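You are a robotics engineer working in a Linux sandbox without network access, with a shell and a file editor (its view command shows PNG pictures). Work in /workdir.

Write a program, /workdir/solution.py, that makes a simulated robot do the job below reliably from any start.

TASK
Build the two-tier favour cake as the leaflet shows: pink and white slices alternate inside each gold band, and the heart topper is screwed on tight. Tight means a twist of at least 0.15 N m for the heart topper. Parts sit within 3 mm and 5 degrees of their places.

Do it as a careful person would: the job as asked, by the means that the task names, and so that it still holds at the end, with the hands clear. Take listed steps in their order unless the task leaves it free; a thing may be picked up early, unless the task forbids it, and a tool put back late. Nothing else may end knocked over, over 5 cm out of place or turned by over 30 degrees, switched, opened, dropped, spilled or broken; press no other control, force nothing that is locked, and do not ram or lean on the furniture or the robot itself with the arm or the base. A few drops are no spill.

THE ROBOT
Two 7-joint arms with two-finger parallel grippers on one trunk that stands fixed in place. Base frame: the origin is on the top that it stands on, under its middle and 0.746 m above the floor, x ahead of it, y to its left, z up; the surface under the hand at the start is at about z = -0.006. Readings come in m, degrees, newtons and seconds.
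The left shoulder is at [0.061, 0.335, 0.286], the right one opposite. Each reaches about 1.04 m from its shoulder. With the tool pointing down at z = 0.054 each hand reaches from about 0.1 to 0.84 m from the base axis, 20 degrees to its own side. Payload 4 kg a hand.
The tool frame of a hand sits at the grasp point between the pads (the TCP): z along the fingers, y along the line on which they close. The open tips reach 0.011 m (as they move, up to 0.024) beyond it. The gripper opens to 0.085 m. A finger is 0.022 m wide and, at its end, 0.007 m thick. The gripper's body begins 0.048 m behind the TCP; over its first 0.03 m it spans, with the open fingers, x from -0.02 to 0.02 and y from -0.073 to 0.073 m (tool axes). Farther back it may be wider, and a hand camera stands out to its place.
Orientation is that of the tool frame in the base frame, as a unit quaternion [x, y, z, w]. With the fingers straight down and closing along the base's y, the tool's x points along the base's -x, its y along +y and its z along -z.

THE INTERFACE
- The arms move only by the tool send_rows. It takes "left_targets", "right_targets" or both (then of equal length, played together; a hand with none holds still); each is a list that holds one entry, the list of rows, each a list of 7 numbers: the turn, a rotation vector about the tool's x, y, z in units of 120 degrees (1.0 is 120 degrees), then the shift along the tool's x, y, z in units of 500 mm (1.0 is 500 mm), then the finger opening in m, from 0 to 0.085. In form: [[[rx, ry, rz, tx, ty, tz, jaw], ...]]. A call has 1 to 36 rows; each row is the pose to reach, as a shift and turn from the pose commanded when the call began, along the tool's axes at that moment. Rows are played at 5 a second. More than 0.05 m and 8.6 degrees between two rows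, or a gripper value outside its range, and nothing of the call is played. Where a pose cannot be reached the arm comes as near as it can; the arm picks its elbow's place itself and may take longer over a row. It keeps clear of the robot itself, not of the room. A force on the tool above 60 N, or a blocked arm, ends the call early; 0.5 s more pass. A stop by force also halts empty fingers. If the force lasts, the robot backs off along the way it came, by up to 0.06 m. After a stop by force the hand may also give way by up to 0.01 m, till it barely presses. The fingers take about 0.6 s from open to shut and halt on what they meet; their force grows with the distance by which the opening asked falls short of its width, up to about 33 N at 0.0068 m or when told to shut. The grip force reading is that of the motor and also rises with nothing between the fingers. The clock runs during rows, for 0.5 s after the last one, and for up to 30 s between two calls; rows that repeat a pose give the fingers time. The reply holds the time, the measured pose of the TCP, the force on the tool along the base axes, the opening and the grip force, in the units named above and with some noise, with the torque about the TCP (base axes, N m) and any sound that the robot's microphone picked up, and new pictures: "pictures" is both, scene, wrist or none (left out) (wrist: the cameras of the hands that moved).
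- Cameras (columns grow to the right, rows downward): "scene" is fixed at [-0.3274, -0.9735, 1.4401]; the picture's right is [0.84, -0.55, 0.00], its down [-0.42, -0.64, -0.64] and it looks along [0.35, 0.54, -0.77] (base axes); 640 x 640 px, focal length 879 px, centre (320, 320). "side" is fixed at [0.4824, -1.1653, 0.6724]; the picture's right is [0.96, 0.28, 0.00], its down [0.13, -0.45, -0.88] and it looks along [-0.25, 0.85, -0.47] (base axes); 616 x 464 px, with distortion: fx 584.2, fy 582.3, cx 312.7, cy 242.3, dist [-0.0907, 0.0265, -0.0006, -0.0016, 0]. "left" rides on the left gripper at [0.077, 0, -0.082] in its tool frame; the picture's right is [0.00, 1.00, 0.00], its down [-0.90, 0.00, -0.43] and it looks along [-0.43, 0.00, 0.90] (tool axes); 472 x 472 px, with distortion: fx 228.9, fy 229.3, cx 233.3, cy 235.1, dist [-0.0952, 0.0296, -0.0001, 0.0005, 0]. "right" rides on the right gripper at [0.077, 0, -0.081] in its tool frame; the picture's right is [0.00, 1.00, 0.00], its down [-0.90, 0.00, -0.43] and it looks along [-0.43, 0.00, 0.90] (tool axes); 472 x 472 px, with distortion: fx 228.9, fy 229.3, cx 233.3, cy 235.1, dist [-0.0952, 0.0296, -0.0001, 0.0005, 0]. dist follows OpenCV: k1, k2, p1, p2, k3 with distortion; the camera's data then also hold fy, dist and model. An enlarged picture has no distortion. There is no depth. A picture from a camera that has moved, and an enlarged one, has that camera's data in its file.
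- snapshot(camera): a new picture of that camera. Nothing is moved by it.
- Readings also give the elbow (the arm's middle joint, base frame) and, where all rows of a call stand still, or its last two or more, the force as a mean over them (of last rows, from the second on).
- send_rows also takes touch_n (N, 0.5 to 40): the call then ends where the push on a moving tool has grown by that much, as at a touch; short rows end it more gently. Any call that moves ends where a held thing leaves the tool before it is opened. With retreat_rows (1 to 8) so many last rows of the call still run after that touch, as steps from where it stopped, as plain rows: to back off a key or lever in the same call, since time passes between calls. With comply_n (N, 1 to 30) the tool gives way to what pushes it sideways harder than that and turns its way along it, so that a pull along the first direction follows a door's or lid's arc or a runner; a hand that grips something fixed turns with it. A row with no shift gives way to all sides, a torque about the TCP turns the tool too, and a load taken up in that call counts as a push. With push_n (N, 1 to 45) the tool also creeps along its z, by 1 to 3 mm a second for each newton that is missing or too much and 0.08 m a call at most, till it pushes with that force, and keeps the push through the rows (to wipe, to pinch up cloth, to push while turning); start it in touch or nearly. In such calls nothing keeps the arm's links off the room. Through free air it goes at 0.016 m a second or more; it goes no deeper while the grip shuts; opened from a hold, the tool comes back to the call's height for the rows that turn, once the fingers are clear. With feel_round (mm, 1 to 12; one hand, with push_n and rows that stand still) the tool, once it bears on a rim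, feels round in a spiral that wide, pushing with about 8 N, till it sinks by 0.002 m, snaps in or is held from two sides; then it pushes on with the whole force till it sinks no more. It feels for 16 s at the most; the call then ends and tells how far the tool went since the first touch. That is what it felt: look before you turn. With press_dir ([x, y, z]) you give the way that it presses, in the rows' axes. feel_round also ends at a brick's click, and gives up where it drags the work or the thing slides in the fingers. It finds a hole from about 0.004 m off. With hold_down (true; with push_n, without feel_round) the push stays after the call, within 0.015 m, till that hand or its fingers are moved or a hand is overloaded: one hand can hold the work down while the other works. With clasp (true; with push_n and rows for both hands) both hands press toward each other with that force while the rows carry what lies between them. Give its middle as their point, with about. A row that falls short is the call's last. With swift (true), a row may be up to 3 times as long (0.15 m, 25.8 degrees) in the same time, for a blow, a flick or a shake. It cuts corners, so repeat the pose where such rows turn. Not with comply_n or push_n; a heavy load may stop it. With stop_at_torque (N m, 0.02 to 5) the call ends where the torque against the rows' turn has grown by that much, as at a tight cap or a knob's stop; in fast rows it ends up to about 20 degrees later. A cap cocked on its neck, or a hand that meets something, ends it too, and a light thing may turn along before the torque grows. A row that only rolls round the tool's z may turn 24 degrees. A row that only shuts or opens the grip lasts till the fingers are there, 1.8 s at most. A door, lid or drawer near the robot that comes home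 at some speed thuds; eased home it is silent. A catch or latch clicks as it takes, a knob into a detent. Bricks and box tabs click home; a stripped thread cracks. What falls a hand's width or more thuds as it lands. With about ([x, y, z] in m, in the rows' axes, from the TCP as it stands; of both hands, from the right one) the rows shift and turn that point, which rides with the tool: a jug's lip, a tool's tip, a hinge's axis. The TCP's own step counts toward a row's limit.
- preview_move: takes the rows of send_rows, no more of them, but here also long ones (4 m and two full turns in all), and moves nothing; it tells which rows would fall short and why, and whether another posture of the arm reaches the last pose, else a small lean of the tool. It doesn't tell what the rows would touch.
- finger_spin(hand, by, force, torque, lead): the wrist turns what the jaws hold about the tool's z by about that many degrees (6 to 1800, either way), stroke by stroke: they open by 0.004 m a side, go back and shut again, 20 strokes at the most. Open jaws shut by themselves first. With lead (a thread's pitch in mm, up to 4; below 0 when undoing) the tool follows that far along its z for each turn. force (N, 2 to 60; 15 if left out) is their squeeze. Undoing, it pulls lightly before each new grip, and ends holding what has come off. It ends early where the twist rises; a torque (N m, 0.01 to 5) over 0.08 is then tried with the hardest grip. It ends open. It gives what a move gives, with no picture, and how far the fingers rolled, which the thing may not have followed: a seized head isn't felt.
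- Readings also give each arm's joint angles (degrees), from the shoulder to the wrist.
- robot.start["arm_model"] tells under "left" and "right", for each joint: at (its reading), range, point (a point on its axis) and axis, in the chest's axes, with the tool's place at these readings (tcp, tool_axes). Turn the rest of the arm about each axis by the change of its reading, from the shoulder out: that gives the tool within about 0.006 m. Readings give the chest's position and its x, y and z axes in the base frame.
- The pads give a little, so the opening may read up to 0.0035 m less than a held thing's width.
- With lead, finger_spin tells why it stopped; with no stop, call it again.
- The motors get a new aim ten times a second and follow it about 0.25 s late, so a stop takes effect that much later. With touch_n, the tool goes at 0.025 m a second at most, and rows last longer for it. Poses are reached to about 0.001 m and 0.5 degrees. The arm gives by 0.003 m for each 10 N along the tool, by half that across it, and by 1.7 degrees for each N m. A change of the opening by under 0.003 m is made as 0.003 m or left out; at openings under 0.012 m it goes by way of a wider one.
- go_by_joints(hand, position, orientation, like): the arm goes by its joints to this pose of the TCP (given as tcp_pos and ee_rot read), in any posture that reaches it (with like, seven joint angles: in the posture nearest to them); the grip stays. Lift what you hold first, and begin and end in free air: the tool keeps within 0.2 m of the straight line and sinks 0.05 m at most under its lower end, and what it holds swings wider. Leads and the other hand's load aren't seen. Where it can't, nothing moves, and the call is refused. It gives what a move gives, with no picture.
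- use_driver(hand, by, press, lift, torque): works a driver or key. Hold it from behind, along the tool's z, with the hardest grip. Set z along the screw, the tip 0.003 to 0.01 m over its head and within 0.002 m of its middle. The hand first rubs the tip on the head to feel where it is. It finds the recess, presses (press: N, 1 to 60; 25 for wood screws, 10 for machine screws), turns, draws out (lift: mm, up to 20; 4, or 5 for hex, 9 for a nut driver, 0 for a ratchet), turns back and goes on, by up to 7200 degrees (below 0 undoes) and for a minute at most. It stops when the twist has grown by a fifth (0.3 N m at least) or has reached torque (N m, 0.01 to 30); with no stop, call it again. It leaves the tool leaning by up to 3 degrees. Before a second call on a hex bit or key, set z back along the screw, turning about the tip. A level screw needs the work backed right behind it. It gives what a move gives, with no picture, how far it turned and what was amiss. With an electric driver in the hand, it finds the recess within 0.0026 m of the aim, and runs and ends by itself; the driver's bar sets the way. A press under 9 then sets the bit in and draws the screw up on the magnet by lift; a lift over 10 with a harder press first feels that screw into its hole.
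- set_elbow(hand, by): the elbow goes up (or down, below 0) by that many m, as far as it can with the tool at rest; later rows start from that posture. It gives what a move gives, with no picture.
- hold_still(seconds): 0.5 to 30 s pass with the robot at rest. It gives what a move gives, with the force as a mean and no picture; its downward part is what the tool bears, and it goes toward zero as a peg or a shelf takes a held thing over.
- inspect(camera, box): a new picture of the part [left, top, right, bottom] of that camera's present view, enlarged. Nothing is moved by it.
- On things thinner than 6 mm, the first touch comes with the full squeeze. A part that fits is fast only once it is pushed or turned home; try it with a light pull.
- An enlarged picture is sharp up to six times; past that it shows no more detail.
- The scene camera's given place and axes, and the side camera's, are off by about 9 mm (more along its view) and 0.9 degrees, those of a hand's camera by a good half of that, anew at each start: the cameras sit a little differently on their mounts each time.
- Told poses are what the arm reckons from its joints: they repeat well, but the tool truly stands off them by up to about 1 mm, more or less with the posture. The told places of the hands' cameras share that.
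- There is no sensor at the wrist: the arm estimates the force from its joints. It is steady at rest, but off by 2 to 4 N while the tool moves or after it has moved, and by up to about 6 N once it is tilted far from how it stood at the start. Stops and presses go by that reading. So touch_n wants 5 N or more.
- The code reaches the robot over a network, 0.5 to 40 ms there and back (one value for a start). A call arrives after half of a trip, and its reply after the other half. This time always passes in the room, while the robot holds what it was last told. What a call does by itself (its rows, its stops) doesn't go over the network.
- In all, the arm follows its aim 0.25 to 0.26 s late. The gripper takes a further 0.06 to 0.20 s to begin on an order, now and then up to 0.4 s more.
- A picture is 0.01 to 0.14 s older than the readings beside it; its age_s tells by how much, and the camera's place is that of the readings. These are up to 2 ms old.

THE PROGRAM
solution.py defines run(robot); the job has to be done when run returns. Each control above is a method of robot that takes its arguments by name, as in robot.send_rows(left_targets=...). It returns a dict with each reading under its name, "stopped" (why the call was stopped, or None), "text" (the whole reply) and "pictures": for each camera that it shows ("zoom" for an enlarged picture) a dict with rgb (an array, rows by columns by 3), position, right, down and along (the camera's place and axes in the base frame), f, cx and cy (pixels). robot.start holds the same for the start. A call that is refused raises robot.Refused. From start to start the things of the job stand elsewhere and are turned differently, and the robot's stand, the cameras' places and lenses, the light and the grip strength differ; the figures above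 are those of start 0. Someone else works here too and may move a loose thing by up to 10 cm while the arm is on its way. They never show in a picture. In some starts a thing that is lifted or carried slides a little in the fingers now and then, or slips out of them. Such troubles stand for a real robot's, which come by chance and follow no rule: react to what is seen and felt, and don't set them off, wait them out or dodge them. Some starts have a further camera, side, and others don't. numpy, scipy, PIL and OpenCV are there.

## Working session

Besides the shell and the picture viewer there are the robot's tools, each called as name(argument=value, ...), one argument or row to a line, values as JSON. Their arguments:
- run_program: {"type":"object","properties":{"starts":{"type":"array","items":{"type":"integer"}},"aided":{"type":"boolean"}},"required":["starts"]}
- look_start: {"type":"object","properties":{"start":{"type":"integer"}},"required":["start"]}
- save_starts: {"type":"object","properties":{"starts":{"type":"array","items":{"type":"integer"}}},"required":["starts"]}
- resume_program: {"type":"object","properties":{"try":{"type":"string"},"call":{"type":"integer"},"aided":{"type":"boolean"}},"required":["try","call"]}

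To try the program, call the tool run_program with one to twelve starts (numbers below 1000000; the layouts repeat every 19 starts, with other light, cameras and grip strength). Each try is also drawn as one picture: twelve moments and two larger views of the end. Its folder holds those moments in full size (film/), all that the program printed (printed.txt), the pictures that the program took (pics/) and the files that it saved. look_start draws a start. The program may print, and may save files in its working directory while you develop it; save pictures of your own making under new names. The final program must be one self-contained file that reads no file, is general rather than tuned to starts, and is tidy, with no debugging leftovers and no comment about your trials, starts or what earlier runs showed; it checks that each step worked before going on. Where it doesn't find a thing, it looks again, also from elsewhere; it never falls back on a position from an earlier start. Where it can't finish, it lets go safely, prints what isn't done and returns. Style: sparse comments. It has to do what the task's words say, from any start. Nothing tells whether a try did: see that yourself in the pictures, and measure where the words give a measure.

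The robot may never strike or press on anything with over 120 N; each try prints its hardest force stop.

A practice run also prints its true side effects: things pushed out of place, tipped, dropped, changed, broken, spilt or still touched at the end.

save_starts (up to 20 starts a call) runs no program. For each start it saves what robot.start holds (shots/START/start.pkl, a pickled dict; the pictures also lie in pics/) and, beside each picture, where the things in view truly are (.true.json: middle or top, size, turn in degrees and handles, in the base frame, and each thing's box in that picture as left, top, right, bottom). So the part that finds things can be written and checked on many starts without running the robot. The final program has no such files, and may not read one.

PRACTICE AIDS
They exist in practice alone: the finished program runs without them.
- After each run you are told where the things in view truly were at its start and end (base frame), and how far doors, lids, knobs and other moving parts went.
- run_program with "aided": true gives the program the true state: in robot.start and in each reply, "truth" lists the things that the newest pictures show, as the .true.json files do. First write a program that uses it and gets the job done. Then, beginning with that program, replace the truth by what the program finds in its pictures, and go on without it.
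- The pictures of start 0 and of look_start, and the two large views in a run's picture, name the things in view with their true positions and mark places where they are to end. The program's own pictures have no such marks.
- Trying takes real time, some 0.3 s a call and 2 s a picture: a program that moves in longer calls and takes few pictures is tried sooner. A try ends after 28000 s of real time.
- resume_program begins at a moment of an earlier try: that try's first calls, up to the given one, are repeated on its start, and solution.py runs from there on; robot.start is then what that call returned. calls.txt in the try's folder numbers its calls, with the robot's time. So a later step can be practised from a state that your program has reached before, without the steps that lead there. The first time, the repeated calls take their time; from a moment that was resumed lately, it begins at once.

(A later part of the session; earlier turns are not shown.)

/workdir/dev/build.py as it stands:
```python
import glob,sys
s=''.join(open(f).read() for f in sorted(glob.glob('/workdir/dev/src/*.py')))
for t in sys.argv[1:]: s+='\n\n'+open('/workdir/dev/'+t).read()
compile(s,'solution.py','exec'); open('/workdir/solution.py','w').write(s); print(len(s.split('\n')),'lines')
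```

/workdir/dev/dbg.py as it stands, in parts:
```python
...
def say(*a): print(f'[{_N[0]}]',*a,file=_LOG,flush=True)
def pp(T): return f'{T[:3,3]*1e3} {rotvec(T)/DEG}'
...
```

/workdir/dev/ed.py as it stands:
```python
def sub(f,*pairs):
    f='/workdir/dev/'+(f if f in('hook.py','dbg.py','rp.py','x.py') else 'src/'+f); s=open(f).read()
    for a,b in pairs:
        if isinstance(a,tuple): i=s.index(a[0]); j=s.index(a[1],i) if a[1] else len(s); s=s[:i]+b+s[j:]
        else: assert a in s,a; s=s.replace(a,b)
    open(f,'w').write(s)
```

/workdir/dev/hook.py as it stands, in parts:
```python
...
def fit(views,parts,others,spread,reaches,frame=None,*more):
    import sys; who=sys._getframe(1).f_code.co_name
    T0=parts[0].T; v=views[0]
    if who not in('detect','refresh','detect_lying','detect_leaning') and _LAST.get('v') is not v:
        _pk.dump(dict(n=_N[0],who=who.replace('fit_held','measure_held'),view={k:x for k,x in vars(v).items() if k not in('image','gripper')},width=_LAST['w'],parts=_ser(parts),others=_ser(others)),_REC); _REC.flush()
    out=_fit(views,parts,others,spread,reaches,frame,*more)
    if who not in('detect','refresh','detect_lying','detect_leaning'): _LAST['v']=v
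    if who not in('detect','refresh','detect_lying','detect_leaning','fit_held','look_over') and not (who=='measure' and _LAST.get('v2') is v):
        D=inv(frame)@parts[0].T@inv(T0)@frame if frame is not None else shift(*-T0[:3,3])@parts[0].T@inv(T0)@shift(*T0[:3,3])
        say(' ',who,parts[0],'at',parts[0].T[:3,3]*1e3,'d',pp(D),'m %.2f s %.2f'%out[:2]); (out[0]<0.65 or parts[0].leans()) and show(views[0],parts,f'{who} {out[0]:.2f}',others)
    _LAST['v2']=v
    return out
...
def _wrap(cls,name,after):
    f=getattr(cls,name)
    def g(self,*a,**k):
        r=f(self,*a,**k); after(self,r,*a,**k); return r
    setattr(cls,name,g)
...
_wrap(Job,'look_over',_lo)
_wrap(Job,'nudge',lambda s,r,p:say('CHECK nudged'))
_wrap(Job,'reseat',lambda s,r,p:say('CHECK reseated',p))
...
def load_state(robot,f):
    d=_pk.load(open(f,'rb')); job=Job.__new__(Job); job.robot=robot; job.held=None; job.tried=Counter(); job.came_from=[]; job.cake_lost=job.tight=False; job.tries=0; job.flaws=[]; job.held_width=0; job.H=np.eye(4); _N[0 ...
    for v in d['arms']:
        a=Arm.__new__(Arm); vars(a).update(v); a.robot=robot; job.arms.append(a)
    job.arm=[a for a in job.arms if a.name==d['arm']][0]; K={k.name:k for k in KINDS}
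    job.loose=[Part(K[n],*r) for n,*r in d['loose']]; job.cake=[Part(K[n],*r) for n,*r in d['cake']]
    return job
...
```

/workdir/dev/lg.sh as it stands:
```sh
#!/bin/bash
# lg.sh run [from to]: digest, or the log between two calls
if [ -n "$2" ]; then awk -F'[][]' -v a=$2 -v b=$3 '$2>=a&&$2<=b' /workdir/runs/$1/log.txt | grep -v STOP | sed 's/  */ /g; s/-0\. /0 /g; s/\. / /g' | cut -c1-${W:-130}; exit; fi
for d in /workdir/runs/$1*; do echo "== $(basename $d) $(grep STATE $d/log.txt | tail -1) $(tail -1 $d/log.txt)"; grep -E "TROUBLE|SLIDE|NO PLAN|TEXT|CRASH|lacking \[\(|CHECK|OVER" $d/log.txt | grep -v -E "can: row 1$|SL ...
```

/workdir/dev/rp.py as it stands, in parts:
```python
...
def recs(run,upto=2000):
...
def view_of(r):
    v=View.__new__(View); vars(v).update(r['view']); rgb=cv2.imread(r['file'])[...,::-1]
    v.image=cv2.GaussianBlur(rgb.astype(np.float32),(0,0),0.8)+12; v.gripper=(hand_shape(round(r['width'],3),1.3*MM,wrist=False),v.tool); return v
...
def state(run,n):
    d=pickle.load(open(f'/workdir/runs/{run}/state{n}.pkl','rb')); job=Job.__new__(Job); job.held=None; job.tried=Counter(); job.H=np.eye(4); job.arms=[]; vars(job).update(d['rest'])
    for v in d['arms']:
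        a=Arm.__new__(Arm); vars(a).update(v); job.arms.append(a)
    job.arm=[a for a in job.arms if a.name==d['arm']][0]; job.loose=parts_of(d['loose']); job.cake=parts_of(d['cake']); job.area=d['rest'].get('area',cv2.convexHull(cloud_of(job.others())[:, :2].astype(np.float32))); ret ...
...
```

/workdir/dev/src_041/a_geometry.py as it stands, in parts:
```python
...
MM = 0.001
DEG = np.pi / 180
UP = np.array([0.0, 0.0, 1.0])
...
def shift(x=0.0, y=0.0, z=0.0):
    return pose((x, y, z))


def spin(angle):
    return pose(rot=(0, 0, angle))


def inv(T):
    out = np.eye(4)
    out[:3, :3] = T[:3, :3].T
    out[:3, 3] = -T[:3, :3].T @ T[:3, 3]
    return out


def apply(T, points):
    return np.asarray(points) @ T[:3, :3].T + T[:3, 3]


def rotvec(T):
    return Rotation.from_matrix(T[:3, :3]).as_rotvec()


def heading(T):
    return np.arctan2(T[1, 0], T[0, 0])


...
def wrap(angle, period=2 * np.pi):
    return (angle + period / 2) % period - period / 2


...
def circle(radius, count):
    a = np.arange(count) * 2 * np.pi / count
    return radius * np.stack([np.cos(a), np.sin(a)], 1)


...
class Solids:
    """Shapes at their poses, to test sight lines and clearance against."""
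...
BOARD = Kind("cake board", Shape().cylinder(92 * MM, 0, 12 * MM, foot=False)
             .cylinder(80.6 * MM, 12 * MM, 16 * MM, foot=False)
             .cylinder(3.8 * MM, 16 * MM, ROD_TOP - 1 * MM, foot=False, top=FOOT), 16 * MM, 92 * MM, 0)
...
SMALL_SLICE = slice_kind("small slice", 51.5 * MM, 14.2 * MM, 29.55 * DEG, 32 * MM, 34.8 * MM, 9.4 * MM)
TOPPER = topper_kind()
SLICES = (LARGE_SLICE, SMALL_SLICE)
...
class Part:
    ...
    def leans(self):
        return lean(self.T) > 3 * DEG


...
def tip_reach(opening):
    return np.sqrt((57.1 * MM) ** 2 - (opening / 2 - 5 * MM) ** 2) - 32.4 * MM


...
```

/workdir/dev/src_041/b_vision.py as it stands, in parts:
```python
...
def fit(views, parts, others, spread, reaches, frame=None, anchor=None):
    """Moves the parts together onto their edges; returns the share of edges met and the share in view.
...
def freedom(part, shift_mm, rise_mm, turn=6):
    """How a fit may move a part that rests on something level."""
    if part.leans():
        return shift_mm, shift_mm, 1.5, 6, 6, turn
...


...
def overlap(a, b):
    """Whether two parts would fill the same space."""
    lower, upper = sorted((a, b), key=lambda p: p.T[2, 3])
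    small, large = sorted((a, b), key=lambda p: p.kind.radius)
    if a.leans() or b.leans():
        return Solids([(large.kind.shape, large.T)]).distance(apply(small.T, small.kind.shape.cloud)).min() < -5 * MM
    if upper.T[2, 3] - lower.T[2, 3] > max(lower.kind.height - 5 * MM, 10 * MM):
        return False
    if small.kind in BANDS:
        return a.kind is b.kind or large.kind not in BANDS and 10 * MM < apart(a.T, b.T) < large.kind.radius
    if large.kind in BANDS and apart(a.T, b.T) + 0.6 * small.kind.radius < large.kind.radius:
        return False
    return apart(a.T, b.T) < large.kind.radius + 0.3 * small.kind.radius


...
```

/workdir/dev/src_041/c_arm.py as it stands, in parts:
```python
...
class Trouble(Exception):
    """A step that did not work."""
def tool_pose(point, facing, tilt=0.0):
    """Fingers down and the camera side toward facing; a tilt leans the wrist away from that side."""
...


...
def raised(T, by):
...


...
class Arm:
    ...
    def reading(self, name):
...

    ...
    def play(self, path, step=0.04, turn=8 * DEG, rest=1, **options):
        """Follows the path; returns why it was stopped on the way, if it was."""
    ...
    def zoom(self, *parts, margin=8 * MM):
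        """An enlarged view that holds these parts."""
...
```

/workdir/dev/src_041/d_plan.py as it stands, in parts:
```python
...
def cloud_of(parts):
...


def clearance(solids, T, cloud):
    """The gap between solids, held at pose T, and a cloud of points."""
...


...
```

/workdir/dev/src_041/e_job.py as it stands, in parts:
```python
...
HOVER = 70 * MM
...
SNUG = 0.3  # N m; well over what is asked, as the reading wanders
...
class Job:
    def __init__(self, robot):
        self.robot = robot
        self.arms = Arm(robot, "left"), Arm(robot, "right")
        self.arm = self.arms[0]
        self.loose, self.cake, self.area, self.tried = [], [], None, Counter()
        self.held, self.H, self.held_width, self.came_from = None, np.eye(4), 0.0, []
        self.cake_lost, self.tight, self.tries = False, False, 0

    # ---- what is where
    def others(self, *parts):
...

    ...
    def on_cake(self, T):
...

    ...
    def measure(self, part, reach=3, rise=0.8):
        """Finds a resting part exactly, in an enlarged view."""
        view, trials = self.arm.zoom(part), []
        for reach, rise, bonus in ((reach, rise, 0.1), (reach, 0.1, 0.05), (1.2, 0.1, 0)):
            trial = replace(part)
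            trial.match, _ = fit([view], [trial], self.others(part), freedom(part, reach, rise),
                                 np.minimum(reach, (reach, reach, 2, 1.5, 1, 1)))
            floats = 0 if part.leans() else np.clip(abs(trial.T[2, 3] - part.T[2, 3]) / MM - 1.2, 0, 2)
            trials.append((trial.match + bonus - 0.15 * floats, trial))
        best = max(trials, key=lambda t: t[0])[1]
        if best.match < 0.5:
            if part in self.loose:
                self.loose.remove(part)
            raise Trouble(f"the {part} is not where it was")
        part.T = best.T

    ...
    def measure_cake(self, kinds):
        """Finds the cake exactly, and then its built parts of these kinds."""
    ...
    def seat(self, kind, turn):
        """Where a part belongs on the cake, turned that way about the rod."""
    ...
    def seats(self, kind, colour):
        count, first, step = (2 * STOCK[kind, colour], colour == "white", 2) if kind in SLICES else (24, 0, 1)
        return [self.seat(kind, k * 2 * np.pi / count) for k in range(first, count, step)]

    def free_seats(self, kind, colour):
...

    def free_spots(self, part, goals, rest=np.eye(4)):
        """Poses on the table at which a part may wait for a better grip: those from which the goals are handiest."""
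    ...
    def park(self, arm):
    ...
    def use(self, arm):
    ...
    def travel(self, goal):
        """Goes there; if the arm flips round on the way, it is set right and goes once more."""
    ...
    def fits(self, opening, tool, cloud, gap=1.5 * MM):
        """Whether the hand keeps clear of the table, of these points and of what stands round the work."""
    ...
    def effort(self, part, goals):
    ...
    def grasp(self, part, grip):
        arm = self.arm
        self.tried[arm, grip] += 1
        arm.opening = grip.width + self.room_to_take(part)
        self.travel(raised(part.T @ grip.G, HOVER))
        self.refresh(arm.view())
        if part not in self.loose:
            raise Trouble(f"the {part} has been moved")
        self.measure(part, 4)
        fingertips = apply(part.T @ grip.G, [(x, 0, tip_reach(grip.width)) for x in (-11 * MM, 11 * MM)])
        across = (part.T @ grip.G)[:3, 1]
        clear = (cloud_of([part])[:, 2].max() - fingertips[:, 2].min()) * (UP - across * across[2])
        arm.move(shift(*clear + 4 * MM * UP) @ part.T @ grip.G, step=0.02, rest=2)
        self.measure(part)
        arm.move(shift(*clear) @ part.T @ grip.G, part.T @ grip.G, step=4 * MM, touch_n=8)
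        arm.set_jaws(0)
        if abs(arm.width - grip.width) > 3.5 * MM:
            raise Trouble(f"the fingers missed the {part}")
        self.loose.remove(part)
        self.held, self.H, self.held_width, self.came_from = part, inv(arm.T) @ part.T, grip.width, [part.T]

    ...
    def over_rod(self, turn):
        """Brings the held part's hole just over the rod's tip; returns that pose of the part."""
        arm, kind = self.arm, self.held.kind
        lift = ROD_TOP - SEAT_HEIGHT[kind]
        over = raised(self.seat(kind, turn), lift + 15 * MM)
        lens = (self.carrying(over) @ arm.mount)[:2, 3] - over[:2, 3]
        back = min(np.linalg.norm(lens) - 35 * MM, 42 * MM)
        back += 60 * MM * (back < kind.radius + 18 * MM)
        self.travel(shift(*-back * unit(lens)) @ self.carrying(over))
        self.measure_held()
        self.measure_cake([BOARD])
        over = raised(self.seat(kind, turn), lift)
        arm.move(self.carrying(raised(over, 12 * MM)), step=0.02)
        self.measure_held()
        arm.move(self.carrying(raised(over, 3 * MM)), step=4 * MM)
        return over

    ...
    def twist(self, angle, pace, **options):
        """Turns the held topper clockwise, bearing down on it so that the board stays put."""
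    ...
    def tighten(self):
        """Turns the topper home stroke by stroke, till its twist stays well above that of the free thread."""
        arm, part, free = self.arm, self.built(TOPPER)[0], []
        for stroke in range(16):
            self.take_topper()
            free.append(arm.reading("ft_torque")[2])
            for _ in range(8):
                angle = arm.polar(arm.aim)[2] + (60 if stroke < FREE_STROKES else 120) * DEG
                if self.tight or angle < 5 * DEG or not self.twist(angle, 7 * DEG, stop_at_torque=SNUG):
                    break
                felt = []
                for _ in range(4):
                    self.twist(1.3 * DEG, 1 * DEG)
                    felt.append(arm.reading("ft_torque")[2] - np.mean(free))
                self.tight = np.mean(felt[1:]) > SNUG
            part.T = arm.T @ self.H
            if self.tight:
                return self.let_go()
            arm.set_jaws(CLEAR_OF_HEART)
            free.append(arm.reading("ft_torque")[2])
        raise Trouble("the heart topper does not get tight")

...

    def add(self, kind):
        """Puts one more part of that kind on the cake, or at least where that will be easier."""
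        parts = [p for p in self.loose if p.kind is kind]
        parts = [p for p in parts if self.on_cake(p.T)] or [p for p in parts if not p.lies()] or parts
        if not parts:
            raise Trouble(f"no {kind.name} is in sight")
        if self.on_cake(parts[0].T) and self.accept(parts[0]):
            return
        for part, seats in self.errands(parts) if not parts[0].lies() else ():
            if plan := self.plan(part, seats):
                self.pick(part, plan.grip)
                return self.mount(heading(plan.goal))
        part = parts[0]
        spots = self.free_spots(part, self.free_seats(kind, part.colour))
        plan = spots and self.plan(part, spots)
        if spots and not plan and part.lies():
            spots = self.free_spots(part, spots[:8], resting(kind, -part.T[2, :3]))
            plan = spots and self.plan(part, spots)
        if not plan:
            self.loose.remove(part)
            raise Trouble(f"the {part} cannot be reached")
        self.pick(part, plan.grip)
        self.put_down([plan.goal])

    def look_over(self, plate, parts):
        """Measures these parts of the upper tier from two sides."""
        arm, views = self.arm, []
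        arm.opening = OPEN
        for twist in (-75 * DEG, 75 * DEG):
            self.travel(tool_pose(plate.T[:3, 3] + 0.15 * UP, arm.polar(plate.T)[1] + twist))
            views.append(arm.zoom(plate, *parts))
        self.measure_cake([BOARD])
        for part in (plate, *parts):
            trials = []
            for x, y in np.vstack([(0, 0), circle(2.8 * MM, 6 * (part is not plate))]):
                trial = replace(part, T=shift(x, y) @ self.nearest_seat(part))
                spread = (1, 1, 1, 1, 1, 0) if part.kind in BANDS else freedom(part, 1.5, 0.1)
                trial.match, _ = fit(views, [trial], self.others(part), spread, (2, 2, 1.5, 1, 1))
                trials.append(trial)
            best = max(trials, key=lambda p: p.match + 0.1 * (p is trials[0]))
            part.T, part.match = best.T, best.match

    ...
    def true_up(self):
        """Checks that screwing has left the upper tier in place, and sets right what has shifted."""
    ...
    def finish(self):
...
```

View /workdir/runs/041_start43/film/11_1028s.png

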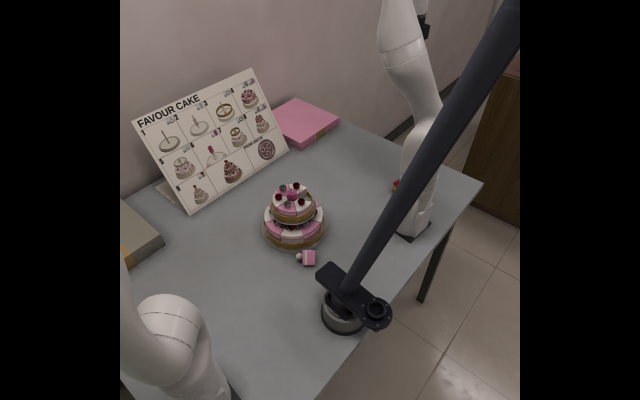

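```bash
cd /workdir/dev; W=170 ./lg.sh 041_start43 321 366 | grep -v -E "guarded|jaws|place_cake" | head -24; grep -h -B3 -E "slipped out|leaves the tool|left the" ../runs/0{2,3,4}*_start*/log.txt 2>/dev/null | grep -E "STOP|TROUBLE" | sed 's/\[[0-9]*\]//; s/row [0-9]*/row/' | cut -c1-130 | sort | uniq -c | sort -rn | head; sed -n 225,278p src/a_geometry.py
```

```text
[321] measure_cake white cake board at [278.3 -92 -7.3] d [-0.4 0.4 0 ] [ 0 0 -0.] m 0.76 s 0.14
[321] measure_cake white tier plate at [279 -92.5 75.3] d [ 0.1 0 -0.1] [ 0 0 -0.] m 0.82 s 0.47
[321] seated gold small band [ 0.8 -0.2 0.5] [ 0 0 -0.]
[321] STATE 321 7 14
[322] PLAN pink small slice right from [ 151.5 -264.7] to [ 261.8 -123.1 82.7] -120 facing 45 tilt -36 cost 4.2
[325] measure pink small slice at [ 151.2 -265.9 -7.1] d [-0.3 -1.2 0 ] [0 0 -0.1] m 0.96 s 0.93
[327] measure pink small slice at [ 150.8 -266 -6.9] d [-0.5 -0.1 0.2] [0 0 -0.] m 0.98 s 0.93
[331] held pink small slice d [0.1 0.1 0.2] [ 0 -0.2 -0.2] m 0.97 s 0.83 
[332] TROUBLE the right hand did not get there (stopped in row 17 (right hand): the held thing left the tool; the commanded pose is now the measured one)
[341] strays pink small slice at [155.9 -56.1 9.4] d [-0.3 0 -0.4] [ 0.1 0.1 -0.1] m 0.94 s 0.94
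[342] strays pink small slice at [155.9 -56.1 9.5] d [-0.3 0 -0.3] [ 0.1 0.1 -0.1] m 0.94 s 0.94
[343] strays pink small slice at [155.4 -56 8.8] d [-0.4 -0.1 -1 ] [-0.2 -0.3 -0.2] m 0.55 s 0.92
[343] CHECK stray pink small slice [155.9 -56.1 9.4] [-94.7 11.7 -57.7] 0.94
[343] CHECK stray pink small slice [155.9 -56.1 9.5] [-94.6 11.7 -57.6] 0.94
[343] CHECK stray pink small slice [155.4 -56 8.8] [ 70.4 97.5 119.2] 0.55
[345] PLAN white small slice left from [ 119.9 -163.5] to [244.2 -92.6 82.6] 180 facing 0 tilt 0 cost 2.0
[349] measure white small slice at [ 121 -163.5 -8 ] d [ 1.1 0 -0.6] [ 0 0 -0.1] m 0.94 s 1.00
[351] measure white small slice at [ 120.8 -163.3 -7.9] d [-0.2 0.3 0.1] [0 0 0.] m 0.94 s 0.84
[355] held white small slice d [-0.3 -0.3 0.1] [0 0 0.] m 0.94 s 0.60 
[358] held white small slice d [-0.1 0.1 0.1] [ 0 0 -0.4] m 0.92 s 0.59 
[359] measure_cake white tier plate at [278.5 -92.7 75.1] d [-0.2 0 0 ] [ 0 0 0.] m 0.66 s 0.28
[359] measure_cake gold small band at [279.6 -93 80 ] d [ 0.1 -0.1 0 ] [ 0 0 0.] m 1.00 s 0.69
[366] measure white small slice at [243.6 -92.7 82.4] d [-0.3 0.2 -0.1] [ 0 0 -0.3] m 0.95 s 0.94
[366] seated white small slice [ 0.3 -0.2 -0.1] [0 0 -0.3]
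      5  TROUBLE the right hand did not get there (stopped in row (right hand): the held thing left the tool; the commanded pose is now th
      5  STOP stopped in row (right hand): the held thing left the tool; the commanded pose is now the measured one
      2  TROUBLE the left hand did not get there (stopped in row (left hand): the held thing left the tool; the commanded pose is now the 
      2  STOP stopped in row (left hand): the held thing left the tool; the commanded pose is now the measured one
    return Kind(name, Shape().cylinder(12 * MM, 0, height, hole=4.5 * MM), height, 12 * MM, 0)


def band_kind(name, inner, outer, height):
    return Kind(name, Shape().cylinder(outer, 0, height, hole=inner), height, (inner + outer) / 2, 0)


def topper_kind():
    half = np.array([(2, 21), (14, 32.5), (16.6, 36.3), (17.5, 40.5), (16.5, 44.5), (13.9, 47.4), (10.1, 48.9),
                     (6.2, 48.7)]) * MM
    shape = Shape().cylinder(13.45 * MM, 0, 16 * MM)
    shape.prism(np.vstack([half, half[::-1] * (-1, 1)]), -2.9 * MM, 2.9 * MM, pose(rot=(np.pi / 2, 0, 0)),
                sorts=(SIDE, SIDE))
    shape.edges = shape.edges[(abs(shape.edges[:, 0]) > 6 * MM) | (shape.edges[:, 2] < 45 * MM)]
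    return Kind("heart topper", shape, 48.5 * MM, 15 * MM, np.pi)


BOARD = Kind("cake board", Shape().cylinder(92 * MM, 0, 12 * MM, foot=False)
             .cylinder(80.6 * MM, 12 * MM, 16 * MM, foot=False)
             .cylinder(3.8 * MM, 16 * MM, ROD_TOP - 1 * MM, foot=False, top=FOOT), 16 * MM, 92 * MM, 0)
PLATE = Kind("tier plate", Shape().cylinder(62 * MM, 0, 5 * MM, foot=False)
             .cylinder(52.8 * MM, 5 * MM, 8 * MM, foot=False)
             .cylinder(12 * MM, 8 * MM, 23 * MM, hole=4.5 * MM, foot=False), 8 * MM, 62 * MM, 0)
LONG_PILLAR = pillar_kind("long pillar", 66 * MM)
SHORT_PILLAR = pillar_kind("short pillar", 36 * MM)
LARGE_BAND = band_kind("large band", 81.7 * MM, 84.5 * MM, 20 * MM)
SMALL_BAND = band_kind("small band", 53.8 * MM, 56.6 * MM, 18 * MM)
LARGE_SLICE = slice_kind("large slice", 79.5 * MM, 9.9 * MM, 22.2 * DEG, 42 * MM, 53.5 * MM, 11 * MM)
SMALL_SLICE = slice_kind("small slice", 51.5 * MM, 14.2 * MM, 29.55 * DEG, 32 * MM, 34.8 * MM, 9.4 * MM)
TOPPER = topper_kind()
SLICES = (LARGE_SLICE, SMALL_SLICE)
BANDS = (LARGE_BAND, SMALL_BAND)
PILLARS = (LONG_PILLAR, SHORT_PILLAR)
KINDS = (BOARD, PLATE, *BANDS, *SLICES, *PILLARS, TOPPER)


@dataclass(eq=False)
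class Part:
    kind: Kind
    T: np.ndarray
    colour: str = ""
    match: float = 0.0
    in_hand: bool = False

    def __str__(self):
        return f"{self.colour} {self.kind.name}".strip()

    def lies(self):
        return lean(self.T) > 30 * DEG

    def leans(self):
        return lean(self.T) > 3 * DEG
```

```bash
cd /workdir/dev; cat ed.py; cat > /tmp/e.py <<'E'
exec(open('/workdir/dev/ed.py').read())
sub('src/b_vision.py',
("""> max(lower.kind.height - 5 * MM, 10 * MM):""","""> max(lower.kind.height - 5 * MM, (4 if upper.kind in SLICES else 10) * MM):"""))
sub('src/e_job.py',
("""        self.cake_lost, self.tight, self.tries = False, False, 0
""","""        self.cake_lost, self.tight, self.tries, self.turned = False, False, 0, 0.0
"""),
(("""        view, trials = self.arm.zoom(part), []
""","""        best = max(trials, key=lambda t: t[0])[1]
"""),"""        view, trials = self.arm.zoom(part), []
        turns = [part.T @ spin(a) for a in np.arange(1, 8 * (part.kind is TOPPER)) * np.pi / 8]
        for T in (part.T, *turns, *(shift(x, y) @ part.T for x, y in circle(2.5 * MM, 6))):
            for aside, up, bonus in ((reach, rise, 0.1), (reach, 0.1, 0.05), (1.2, 0.1, 0)):
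                trial = replace(part, T=T)
                trial.match, _ = fit([view], [trial], self.others(part), freedom(part, aside, up),
                                     np.minimum(aside, (aside, aside, 2, 1.5, 1, 1)))
                floats = 0 if part.leans() else np.clip(abs(trial.T[2, 3] - part.T[2, 3]) / MM - 1.2, 0, 2)
                trials.append((trial.match + bonus - 0.15 * floats - 0.1 * (T is not part.T), trial))
            if max(merit for merit, _ in trials) > 0.85:
                break
"""),
("""        return [self.seat(kind, k * 2 * np.pi / count) for k in range(first, count, step)]""",
"""        return [self.seat(kind, self.turned + k * 2 * np.pi / count) for k in range(first, count, step)]"""),
("""        self.measure(part, 4)
        fingertips""","""        planned = part.T
        self.measure(part, 4)
        if np.linalg.norm(rotvec(inv(planned) @ part.T)) > 15 * DEG:
            raise Trouble(f"the {part} has been turned")
        fingertips"""),
("""                for _ in range(4):
                    self.twist(1.3 * DEG, 1 * DEG)
                    felt.append(arm.reading("ft_torque")[2] - np.mean(free))
                self.tight = np.mean(felt[1:]) > SNUG
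""","""                while len(felt) < 4 or len(felt) < 14 and SNUG / 2 < np.mean(felt[-3:]) <= SNUG:
                    self.twist(1.5 * DEG, 1 * DEG)
                    felt.append(arm.reading("ft_torque")[2] - np.mean(free))
                self.tight = np.mean(felt[-3:]) > SNUG
"""),
("""        if not plan:
            self.loose.remove(part)
            raise""","""        if not plan:
            if spots and not self.on_cake(part.T):
                self.shove(part, spots[:8])
            self.loose.remove(part)
            raise"""),
("""    def add(self, kind):
""","""    def shove(self, part, goals):
        \"\"\"Pushes a part that no grip suits toward the open, with the shut fingertips.\"\"\"
        cloud, body, ways = cloud_of(self.others(part)), cloud_of([part]), []
        middle, solids = np.r_[body[:, :2].mean(0), self.arm.table], Solids([(part.kind.shape, np.eye(4))])
        for bearing in np.arange(24) * 15 * DEG:
            along = spin(bearing)[:3, 0]
            moves = [shift(*length * along) for length in np.arange(0, 51, 10) * MM]
            gaps = [clearance(solids, move @ part.T, cloud) for move in moves]
            if min(gaps) < min(gaps[0] - 1 * MM, 3 * MM):
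                continue
            point = middle + (((body - middle) @ along).min() - 18 * MM) * along + (3 * MM + tip_reach(0)) * UP
            outside = -cv2.pointPolygonTest(self.area, apply(moves[-1], middle)[:2].tolist(), True)
            cost = self.effort(replace(part, T=moves[-1] @ part.T), goals) - 60 * min(gaps[-1], 0.06) + 60 * max(outside, 0)
            for arm, turn, tilt in product(self.arms, np.arange(4) * 90 * DEG, np.array([0, -25, 25]) * DEG):
                start = tool_pose(point + 11 * MM * abs(tilt) * UP, bearing + turn, tilt)
                strain = max(arm.strain(T) for T in (raised(start, HOVER), start, moves[-1] @ start))
                if strain < 5 and self.fits(0, start, body) and all(self.fits(0, move @ start, cloud) for move in moves):
                    ways.append((cost + strain + 2 * abs(tilt), arm, start, moves[-1]))
        if ways:
            _, arm, start, move = min(ways, key=lambda way: way[0])
            start = raised(start, arm.table - self.arm.table)
            self.use(arm)
            arm.opening = 0.0
            self.travel(raised(start, HOVER))
            arm.play([start, move @ start], step=3 * MM, touch_n=6)
            arm.move(raised(arm.aim, HOVER), step=0.01)

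    def add(self, kind):
"""),
("""        self.measure_cake([BOARD])
        for part in (plate, *parts):
""","""        self.measure_cake([BOARD])
        self.follow_turn(views)
        for part in (plate, *parts):
"""),
("""    def look_over(self, plate, parts):
""","""    def follow_turn(self, views):
        \"\"\"Finds how far the whole cake has turned on the table.\"\"\"
        slices, axis, trials = [p for p in self.cake if p.kind in SLICES], shift(*self.cake[0].T[:3, 3]), []
        for turn in sorted(np.arange(-24, 9, 2) * DEG, key=abs):
            turned = [replace(p, T=axis @ spin(turn) @ inv(axis) @ p.T) for p in slices]
            match, _ = fit(views, turned, self.others(*slices), (1, 1, 0.1, 0, 0, 3), (3, 2, 1.5, 1, 1), axis)
            trials.append((match, wrap(heading(turned[0].T) - heading(slices[0].T))))
            if match > 0.75:
                break
        turn = max(trials)[1]
        self.turned += turn
        for part in slices:
            part.T = axis @ spin(turn) @ inv(axis) @ part.T

    def look_over(self, plate, parts):
"""))
E
python /tmp/e.py; sed -n '/def measure(self/,/part.T = best.T/p' src/e_job.py
```

```text
def sub(f,*pairs):
    f='/workdir/dev/'+(f if f in('hook.py','dbg.py','rp.py','x.py') else 'src/'+f); s=open(f).read()
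    for a,b in pairs:
        if isinstance(a,tuple): i=s.index(a[0]); j=s.index(a[1],i) if a[1] else len(s); s=s[:i]+b+s[j:]
        else: assert a in s,a; s=s.replace(a,b)
    open(f,'w').write(s)
    def measure(self, part, reach=3, rise=0.8):
        """Finds a resting part exactly, in an enlarged view."""
        view, trials = self.arm.zoom(part), []
        for reach, rise, bonus in ((reach, rise, 0.1), (reach, 0.1, 0.05), (1.2, 0.1, 0)):
            trial = replace(part)
            trial.match, _ = fit([view], [trial], self.others(part), freedom(part, reach, rise),
                                 np.minimum(reach, (reach, reach, 2, 1.5, 1, 1)))
            floats = 0 if part.leans() else np.clip(abs(trial.T[2, 3] - part.T[2, 3]) / MM - 1.2, 0, 2)
            trials.append((trial.match + bonus - 0.15 * floats, trial))
        best = max(trials, key=lambda t: t[0])[1]
        if best.match < 0.5:
            if part in self.loose:
                self.loose.remove(part)
            raise Trouble(f"the {part} is not where it was")
        part.T = best.TTraceback (most recent call last):
  File "/tmp/e.py", line 2, in <module>
    sub('src/b_vision.py',
    ~~~^^^^^^^^^^^^^^^^^^^
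    ("""> max(lower.kind.height - 5 * MM, 10 * MM):""","""> max(lower.kind.height - 5 * MM, (4 if upper.kind in SLICES else 10) * MM):"""))
    ^^^^^^^^^^^^^^^^^^^^^^^^^^^^^^^^^^^^^^^^^^^^^^^^^^^^^^^^^^^^^^^^^^^^^^^^^^^^^^^^^^^^^^^^^^^^^^^^^^^^^^^^^^^^^^^^^^^^^^^^^^^^^^^^^^^^^^^
  File "<string>", line 2, in sub
FileNotFoundError: [Errno 2] No such file or directory: '/workdir/dev/src/src/b_vision.py'
```

```bash
cd /workdir/dev; sed -i "s#sub('src/#sub('#" /tmp/e.py; python /tmp/e.py; cat > t.py <<'E'
exec(open('rp.py').read())
import time
job=state('041_start43',455); job.turned=0; part=[p for p in job.loose if p.kind is SMALL_SLICE][0]
t=time.time(); spots=job.free_spots(part,job.free_seats(part.kind,part.colour)); print(len(spots),time.time()-t)
job.use=lambda a:print('use',a.name)
job.travel=lambda T:print('travel',pp(T), heading(T)/DEG)
for a in job.arms: a.play=lambda path,**k:print([pp(T) for T in path]); a.move=lambda *p,**k:None
t=time.time(); job.shove(part,spots[:8]); print(time.time()-t)
# measure tests
class A: pass
for run,ns in(('041_start46',(451,453)),('041_start42',(342,346,348)),('041_start40',(61,234))):
    for r in recs(run,max(ns)):
        if r['n'] in ns and r['who']=='measure':
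            v=view_of(r); j=Job.__new__(Job); j.arm=A(); j.arm.zoom=lambda *p,**k:v; p=r['part']; j.loose=[p]; j.cake=r['others']; T0=p.T
            t=time.time()
            try: j.measure(p); print(run,r['n'],p,pp(inv(T0)@p.T),fit([v],[replace(p)],r['others'],(0,)*6,(1,)),round(time.time()-t,1))
            except Trouble as e: print(run,r['n'],e,round(time.time()-t,1))
E
OMP_NUM_THREADS=1 python t.py
```

```text
30 6.949388742446899
use right
travel [203.6 -10.3  90.1] [ 68.9 166.3  -0. ] 134.99999999999994
['[203.6 -10.3  20.1] [ 68.9 166.3  -0. ]', '[168.3 -45.7  20.1] [ 68.9 166.3  -0. ]']
0.7974462509155273
041_start46 451 red heart topper [ 0.5 -0.   0.2] [ 0.  -0.  66.6] (np.float64(0.9885057471264368), np.float64(0.9157894736842105)) 0.2
041_start46 453 red heart topper [-0.2 -0.1  0.1] [ 0.   0.  65.9] (np.float64(1.0), np.float64(0.9263157894736842)) 0.2
041_start42 342 pink small slice [-0.3  0.3 -0.7] [-0.   0.  -3.7] (np.float64(0.96), np.float64(0.8771929824561403)) 0.1
041_start42 346 pink small slice [-0.7 -2.6 -0. ] [-0.   0.   0.1] (np.float64(0.8690476190476191), np.float64(0.6)) 0.3
041_start42 348 pink small slice [ 0.2 -1.6  0. ] [ 0.   0.  -2.4] (np.float64(0.8378378378378378), np.float64(0.5285714285714286)) 0.4
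041_start40 61 white long pillar [-0.2  0.5  0.4] [-0.  0.  0.] (np.float64(0.7142857142857143), np.float64(0.75)) 0.3
041_start40 234 the white large slice is not where it was 0.6
```

```bash
cd /workdir/dev; python - <<'E'
exec(open('ed.py').read())
sub('hook.py',("job.tries=0; job.flaws=[]","job.tries=0; job.turned=0.0"),("_wrap(Job,'nudge'","_wrap(Job,'shove',lambda s,r,p,g:say('CHECK shoved',p))\n_wrap(Job,'follow_turn',lambda s,r,v:say('OVER turned %.1f'%(s.turned/DEG)))\n_wrap(Job,'nudge'"),
("'fit_held','look_over')","'fit_held','look_over','follow_turn')"))
E
cat > x.py <<'E'
def _run(robot):
    job=load_state(robot,'/workdir/runs/041_start43/state455.pkl')
    job.finish(); job.true_up(); job.park(job.arm)
E
python build.py dbg.py hook.py x.py
```

```text
1918 lines
```

resume_program(
  try="041_start43",
  call=455,
)

```text
start 43: the program ran to its end; ended at 1061 s after 155 calls; force stops 0; side effects: none; picture: runs/042_start43/film.png
truly, at the start (base frame, m): cake board middle [0.279, -0.092, 0.069], turned -81.0 degrees; long white pillar middle [0.362, -0.506, 0.026], turned -77.0 degrees; large gold band middle [0.442, -0.294, 0.003], turned -85.0 degrees; silver tier plate middle [0.446, 0.032, 0.004], turned -85.0 degrees; short pink pillar middle [0.238, -0.443, 0.011], turned -69.0 degrees; small gold band middle [0.443, -0.283, 0.002], turned -84.0 degrees; large pink cake slice middle [0.114, -0.033, 0.022], turned -94.0 degrees; large white cake slice middle [0.108, 0.173, 0.022], turned -87.0 degrees; large pink cake slice middle [0.199, 0.135, 0.022], turned -84.0 degrees; large white cake slice middle [0.317, 0.07, 0.022], turned -84.0 degrees; large pink cake slice middle [0.279, 0.271, 0.022], turned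 -97.0 degrees; large white cake slice middle [0.307, 0.156, 0.022], turned -103.0 degrees; large pink cake slice middle [0.407, 0.142, 0.022], turned -84.0 degrees; large white cake slice middle [0.372, 0.27, 0.022], turned -86.0 degrees; small pink cake slice middle [0.149, -0.267, 0.017], turned -69.0 degrees; small white cake slice middle [0.118, -0.163, 0.017], turned -106.0 degrees
truly, at the end (base frame, m): cake board middle [0.278, -0.092, 0.069], turned -81.0 degrees; long white pillar middle [0.278, -0.093, 0.043], turned -76.0 degrees; large gold band middle [0.278, -0.092, 0.016], turned 5.0 degrees; silver tier plate middle [0.279, -0.093, 0.087], turned 125.0 degrees; short pink pillar middle [0.279, -0.093, 0.117], turned -39.0 degrees; small gold band middle [0.28, -0.093, 0.089], turned -138.0 degrees; large pink cake slice middle [0.279, -0.138, 0.039], turned -180.0 degrees; large white cake slice middle [0.246, -0.059, 0.039], turned 45.0 degrees; large pink cake slice middle [0.325, -0.092, 0.039], turned -90.0 degrees; large white cake slice middle [0.312, -0.125, 0.039], turned -135.0 degrees; large pink cake slice middle [0.233, -0.091, 0.039], turned 90.0 degrees; large white cake slice middle [0.312, -0.059, 0.039], turned -45.0 degrees; large pink cake slice middle [0.279, -0.045, 0.039], turned 0.0 degrees; large white cake slice middle [0.245, -0.126, 0.039], turned 135.0 degrees; small pink cake slice middle [0.263, -0.121, 0.107], turned 150.0 degrees; small white cake slice middle [0.246, -0.093, 0.107], turned 90.0 degrees
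the right hand did not get there (out of reach)
```

```bash
cd /workdir/dev; W=150 ./lg.sh 042_start43 455 640 | grep -v -E "jaws|place_cake|measure_cake|measure red|twist 180" | head -90
```

```text
[455] NO PLAN pink small slice [155.9 -56.1]
[455] NO PLAN pink small slice [155.9 -56.1]
[458] guarded False err [ 0.9 0 -0.3] [ 0 1.1 -1.2]
[459] CHECK shoved pink small slice
[459] TROUBLE the pink small slice cannot be reached
[462] TEXT right hand out of reach, approached as far as the arm can: row 1
[462] elbow [ 31 23 -49 126 27 41 37.] [ 55 17 -17 127 8 37 57.]
[467] strays pink small slice at [ 613.4 -235.7 8.9] d [-0.3 0.2 0 ] [ 0.3 0 -0.1] m 0.36 s 0.91
[467] CHECK stray pink small slice [ 613.4 -235.7 8.9] [ -4 -106.8 89.9] 0.36
[470] strays pink small slice at [122.3 -87.4 10 ] d [-0.4 -0.2 -0.2] [ 0.1 0.6 -0.2] m 0.92 s 0.94
[471] strays pink small slice at [122.3 -87.4 10 ] d [-0.4 -0.2 -0.1] [ 0.1 0.7 -0.3] m 0.94 s 0.94
[472] strays pink small slice at [145.5 -65.4 9.5] d [-0.3 -0.3 -0.5] [ 0.4 0.4 -0.3] m 0.64 s 1.00
[472] CHECK stray pink small slice [122.3 -87.4 10 ] [-94.9 13.7 -59.4] 0.92
[472] CHECK stray pink small slice [122.3 -87.4 10 ] [-94.9 13.6 -59.3] 0.94
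[472] CHECK stray pink small slice [145.5 -65.4 9.5] [ 70.8 -56.1 -12.8] 0.64
[472] NO PLAN pink small slice [122.3 -87.4]
[474] PLAN pink small slice left from [122.3 -87.4] to [113.2 21.7 9.7] -90 facing -67 tilt -90 cost 6.4
[477] measure pink small slice at [123.7 -86.9 9.4] d [ 1.4 0.5 -0.4] [ 0.1 -0.1 -0.1] m 0.99 s 1.00
[479] measure pink small slice at [123.4 -86.9 9.6] d [-0.3 0 0.1] [0 -0.1 -0.2] m 0.93 s 1.00
[480] guarded False err [ 0.1 0.2 -0.1] [-1.4 0.8 -0.9]
[483] held pink small slice d [-0.1 0.3 -0.2] [ 0 0 -0.4] m 0.91 s 1.00 
[486] held pink small slice d [ 0 -0.1 0 ] [-0.2 -0.1 0 ] m 0.93 s 1.00 
[487] guarded False err [ 0.4 0 0.3] [-2.1 -0.9 0 ]
[488] guarded False err [ 0.1 0 1.1] [-1.4 0.3 5.1]
[491] STATE 491 2 19
[492] TEXT left hand out of reach, approached as far as the arm can: row 1
[492] elbow [ 31 31 -51 133 52 28 56.] [ 50 24 -24 134 22 19 88.]
[493] PLAN pink small slice left from [113.2 21.7] to [320 80 -7.4] 60 facing -67 tilt -54 cost 6.1
[496] measure pink small slice at [112.9 22.1 9.1] d [-0.3 0.4 -0.6] [ 0.3 -0.2 -0.3] m 0.97 s 0.88
[498] measure pink small slice at [112.9 21.8 9.4] d [0 -0.3 0.3] [-0.1 -0.1 0.1] m 0.96 s 0.80
[499] guarded False err [-0.2 -0.8 0.4] [-1.3 1 -0.1]
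[502] held pink small slice d [ 0 -1 0.2] [-0.2 0 0.9] m 0.97 s 0.91 
[506] held pink small slice d [ 0.1 -0.1 -0.1] [-0.2 -0.1 -0.1] m 0.92 s 0.91 
[507] guarded False err [ 0.1 -0.7 0.1] [-0.2 -1.1 -1.4]
[508] guarded False err [ 0.3 -0.3 1.2] [-1.3 -1.6 0.3]
[511] STATE 511 2 19
[512] PLAN pink small slice left from [320 80.] to [ 261.6 -123.1 82.4] -120 facing -22 tilt 0 cost 1.1
[515] measure pink small slice at [321.3 79.9 -7.7] d [ 1.3 -0.1 -0.2] [0 0 3.9] m 0.95 s 1.00
[517] measure pink small slice at [321.2 79.8 -7.5] d [-0.1 -0.2 0.1] [0 0 0.] m 0.92 s 0.75
[518] guarded False err [ 0.1 -0.2 -0.4] [-2 -0.5 -0.7]
[521] held pink small slice d [-0.4 -0.9 -0.2] [ 0.1 -0.1 0.3] m 0.89 s 0.50 
[524] held pink small slice d [0.1 0 0.1] [ 0 -0.2 0.1] m 0.96 s 0.51 
[527] guarded False err [0 0.4 -0.1] [-2 -1.5 -1 ]
[528] guarded False err [0.1 0.5 0.4] [-2.3 -1.2 0.7]
[532] measure pink small slice at [ 261.6 -123.5 82.5] d [-0.2 -0.2 0 ] [0 0 -0.] m 0.96 s 0.95
[532] seated pink small slice [ 0.3 -0.1 0 ] [ 0 0 -0.]
[532] STATE 532 1 20
[532] NO PLAN red heart topper [ 167.7 -421.9]
[534] TEXT right hand out of reach, approached as far as the arm can: row 1
[534] elbow [ 9 20 73 97 -19 78 68.] [ -7 13 48 97 -10 75 57.]
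[535] PLAN red heart topper right from [ 167.7 -421.9] to [ 360 -360 -7.3] 60 facing 0 tilt 36 cost 2.3
[541] guarded False err [ 0.5 0.3 0 ] [ 2 0.7 -1.9]
[544] held red heart topper d [ 0.3 0.1 0 ] [ 0 0 -0.] m 0.93 s 0.23 
[547] held red heart topper d [ 0.2 0 0 ] [ 0 0 -0.] m 0.88 s 0.26 
[548] guarded False err [0.1 0.1 0.1] [ 2 -0.8 -1.7]
[549] guarded True err [0 -0.5 3.5] [ 1.4 -0.1 -1.1]
[552] STATE 552 1 20
[553] TEXT right hand out of reach, approached as far as the arm can: row 1
[553] elbow [-72 34 -37 135 -37 28 133.] [-56 29 -16 136 -52 36 149.]
[554] PLAN red heart topper right from [ 360 -360.] to [278.3 -91.5 134.6] -150 facing 180 tilt 0 cost 1.2
[561] guarded False err [ 0.3 0.1 -0.4] [-0.4 -0.1 0.7]
[564] held red heart topper d [ 0 -0.4 0 ] [ 0 -0.1 0 ] m 0.94 s 0.48 
[567] held red heart topper d [ 0.1 -0.1 -0.1] [ 0 0 0.1] m 0.94 s 0.48 
[570] held red heart topper d [ 0.1 0 -0.1] [ 0 0 0.] m 0.94 s 0.48 
[573] guarded True err [-0.8 1.3 2.1] [ 0.5 1.1 -0.9]
[574] twist 100 False tw -59.9 M -0.12 F [ 1.4 -3.4 12.3] w 6.1
[578] seated red heart topper [-0.1 0.5 4.4] [ 0.3 0.3 167.9]
[578] STATE 578 0 21
[579] TEXT right hand out of reach, approached as far as the arm can: row 10 (row 10: joint 6, 7 at its end (1 is at the shoulder); short by 0.0 m and
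[580] TEXT right hand out of reach, approached as far as the arm can: row 1 (row 1: joint 6, 7 at its end (1 is at the shoulder); short by 0.001 m and
[582] TEXT right hand out of reach, approached as far as the arm can: row 2 (row 2: joint 6, 7 at its end (1 is at the shoulder); short by 0.006 m and
[582] TROUBLE the right hand did not get there (out of reach)
[585] TEXT right hand out of reach, approached as far as the arm can: row 1 (row 1: joint 6, 7 at its end (1 is at the shoulder); short by 0.002 m and
[587] TEXT right hand out of reach, approached as far as the arm can: row 2 (row 2: joint 6, 7 at its end (1 is at the shoulder); short by 0.006 m and
[587] TROUBLE the right hand did not get there (out of reach)
[590] TEXT right hand out of reach, approached as far as the arm can: row 1 (row 1: joint 6, 7 at its end (1 is at the shoulder); short by 0.002 m and
[592] TEXT right hand out of reach, approached as far as the arm can: row 2 (row 2: joint 6, 7 at its end (1 is at the shoulder); short by 0.006 m and
[592] TROUBLE the right hand did not get there (out of reach)
[595] TEXT right hand out of reach, approached as far as the arm can: row 2 (row 2: joint 6, 7 at its end (1 is at the shoulder); short by 0.006 m and
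[595] TROUBLE the right hand did not get there (out of reach)
[598] TEXT right hand out of reach, approached as far as the arm can: row 2 (row 2: joint 6, 7 at its end (1 is at the shoulder); short by 0.008 m and
[598] TROUBLE the right hand did not get there (out of reach)
[601] TEXT right hand out of reach, approached as far as the arm can: row 2 (row 2: joint 6, 7 at its end (1 is at the shoulder); short by 0.01 m and 
[601] TROUBLE the right hand did not get there (out of reach)
[604] TEXT right hand out of reach, approached as far as the arm can: row 2 (row 2: joint 6, 7 at its end (1 is at the shoulder); short by 0.011 m and
[604] TROUBLE the right hand did not get there (out of reach)
[606] TEXT right hand out of reach, approached as far as the arm can: row 2 (row 2: joint 6, 7 at its end (1 is at the shoulder); short by 0.005 m and
[607] TEXT right hand out of reach, approached as far as the arm can: row 2 (row 2: joint 6, 7 at its end (1 is at the shoulder); short by 0.012 m and
[607] TROUBLE the right hand did not get there (out of reach)
[609] TEXT right hand out of reach, approached as far as the arm can: row 2 (row 2: joint 6, 7 at its end (1 is at the shoulder); short by 0.005 m and
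```

```bash
cd /workdir/dev; awk '$1>=530 && $1<=586' ../runs/042_start43/joints.txt | sed 's/  */ /g' | awk 'NR%2==1'; for n in 44 45 46 47 48; do awk '{print}' ../runs/041_start$n/joints.txt | tail -22 | head -1| sed 's/  */ /g'; done; python - <<'E'
import pickle,glob
s=pickle.load(open(sorted(glob.glob('/workdir/shots/*/start.pkl'))[0],'rb'))
print(s['arm_model']['right']['range'])
E
```

```text
530 left [0.2604, -0.1247, 0.1617] [63.2, 33.1, -4.0, 89.1, 1.9, 57.5, 74.9]
533 left [0.328, 0.5999, 0.3021] [-7.2, 12.6, 47.6, 96.9, -9.7, 74.5, 56.4]
539 right [0.1669, -0.4304, 0.0731] [-80.8, 34.5, -5.6, 136.5, -18.3, 43.3, 170.0]
542 right [0.1673, -0.43, 0.0472] [-88.9, 41.1, -17.1, 136.5, -9.5, 36.1, 160.1]
546 right [0.3556, -0.3684, 0.1153] [-71.0, 31.5, -35.8, 134.7, -37.6, 30.1, 133.1]
549 right [0.3556, -0.3687, 0.0472] [-71.3, 47.1, -37.7, 136.6, -38.4, 13.9, 139.8]
551 right [0.356, -0.3689, 0.0677] [-71.1, 42.3, -37.3, 136.3, -38.0, 18.6, 137.4]
555 right [0.3591, -0.3613, 0.1124] [-4.6, 18.3, -3.9, 129.1, -169.5, -33.3, 74.5]
559 right [0.36, -0.3605, 0.0719] [-20.3, 26.1, -18.8, 131.0, -160.4, -25.5, 45.6]
562 right [0.3605, -0.3612, 0.0442] [-18.6, 30.7, -16.7, 132.3, -154.0, -20.0, 39.6]
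565 right [0.3112, -0.1794, 0.1906] [-30.6, 31.4, -85.9, 121.8, -143.4, -60.9, 145.2]
569 right [0.278, -0.0928, 0.2083] [-9.1, 49.7, -100.1, 115.6, -130.1, -80.4, 161.3]
572 right [0.2787, -0.0925, 0.1992] [-8.3, 50.4, -98.6, 115.9, -129.5, -79.7, 160.6]
574 right [0.2781, -0.0915, 0.1896] [-6.3, 29.1, -74.6, 116.8, -146.9, -59.6, 83.3]
576 right [0.2775, -0.0913, 0.2049] [-8.2, 28.0, -76.9, 115.3, -148.6, -61.8, 84.9]
579 right [0.2771, -0.0908, 0.2434] [7.2, 74.3, -128.1, 111.1, -121.7, -117.4, 175.5]
582 right [0.273, -0.0913, 0.2407] [7.5, 74.3, -128.1, 112.1, -121.8, -117.0, 175.7]
584 right [0.2715, -0.0914, 0.2509] [7.5, 73.0, -128.6, 111.0, -122.8, -117.2, 175.9]
537 left [0.2869, 0.0463, 0.1912] [80.8, 17.6, 37.9, 112.5, -13.3, 54.5, 74.7]
523 left [0.2588, 0.0542, 0.1887] [87.7, 15.3, 41.9, 116.7, -13.1, 52.8, 75.4]
585 right [0.2736, -0.0715, 0.1904] [22.3, 15.8, -34.6, 115.3, 11.7, 52.4, -87.6]
521 left [0.26, 0.059, 0.1904] [85.5, 14.4, 40.3, 117.0, -12.8, 52.9, 87.9]
519 right [0.2684, -0.0917, 0.1895] [13.6, 14.5, -43.0, 118.6, 14.0, 51.3, -74.9]
[[-175.0, 175.0], [-126.0, 126.0], [-175.0, 175.0], [2.0, 145.0], [-175.0, 175.0], [-117.0, 117.0], [-175.0, 175.0]]
```

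```bash
cd /workdir/dev; python - <<'E'
import glob,re,numpy as np
for f in sorted(glob.glob('../runs/0[234]*/joints.txt')):
    J=[(int(l.split()[0]),eval(l[l.rindex('['):])) for l in open(f) if l.strip().endswith(']')]
    bad=[(n,j[4],j[5]) for n,j in J if abs(j[4])>95 or j[5]<0]
    if bad: print(f[8:20],len(bad),bad[:3],max(abs(b[1]) for b in bad))
E
```

```text
026_start34/ 5 [(291, 4.4, -2.8), (294, 1.2, -12.4), (296, 0.3, -14.9)] 4.4
027_start35/ 3 [(56, 3.2, -1.8), (57, 3.2, -1.4), (58, 3.2, -1.2)] 3.2
027_start37/ 2 [(57, 1.2, -0.4), (58, 1.2, -0.4)] 1.2
042_start43/ 45 [(555, -169.5, -33.3), (556, -172.4, -33.5), (559, -160.4, -25.5)] 172.4
```

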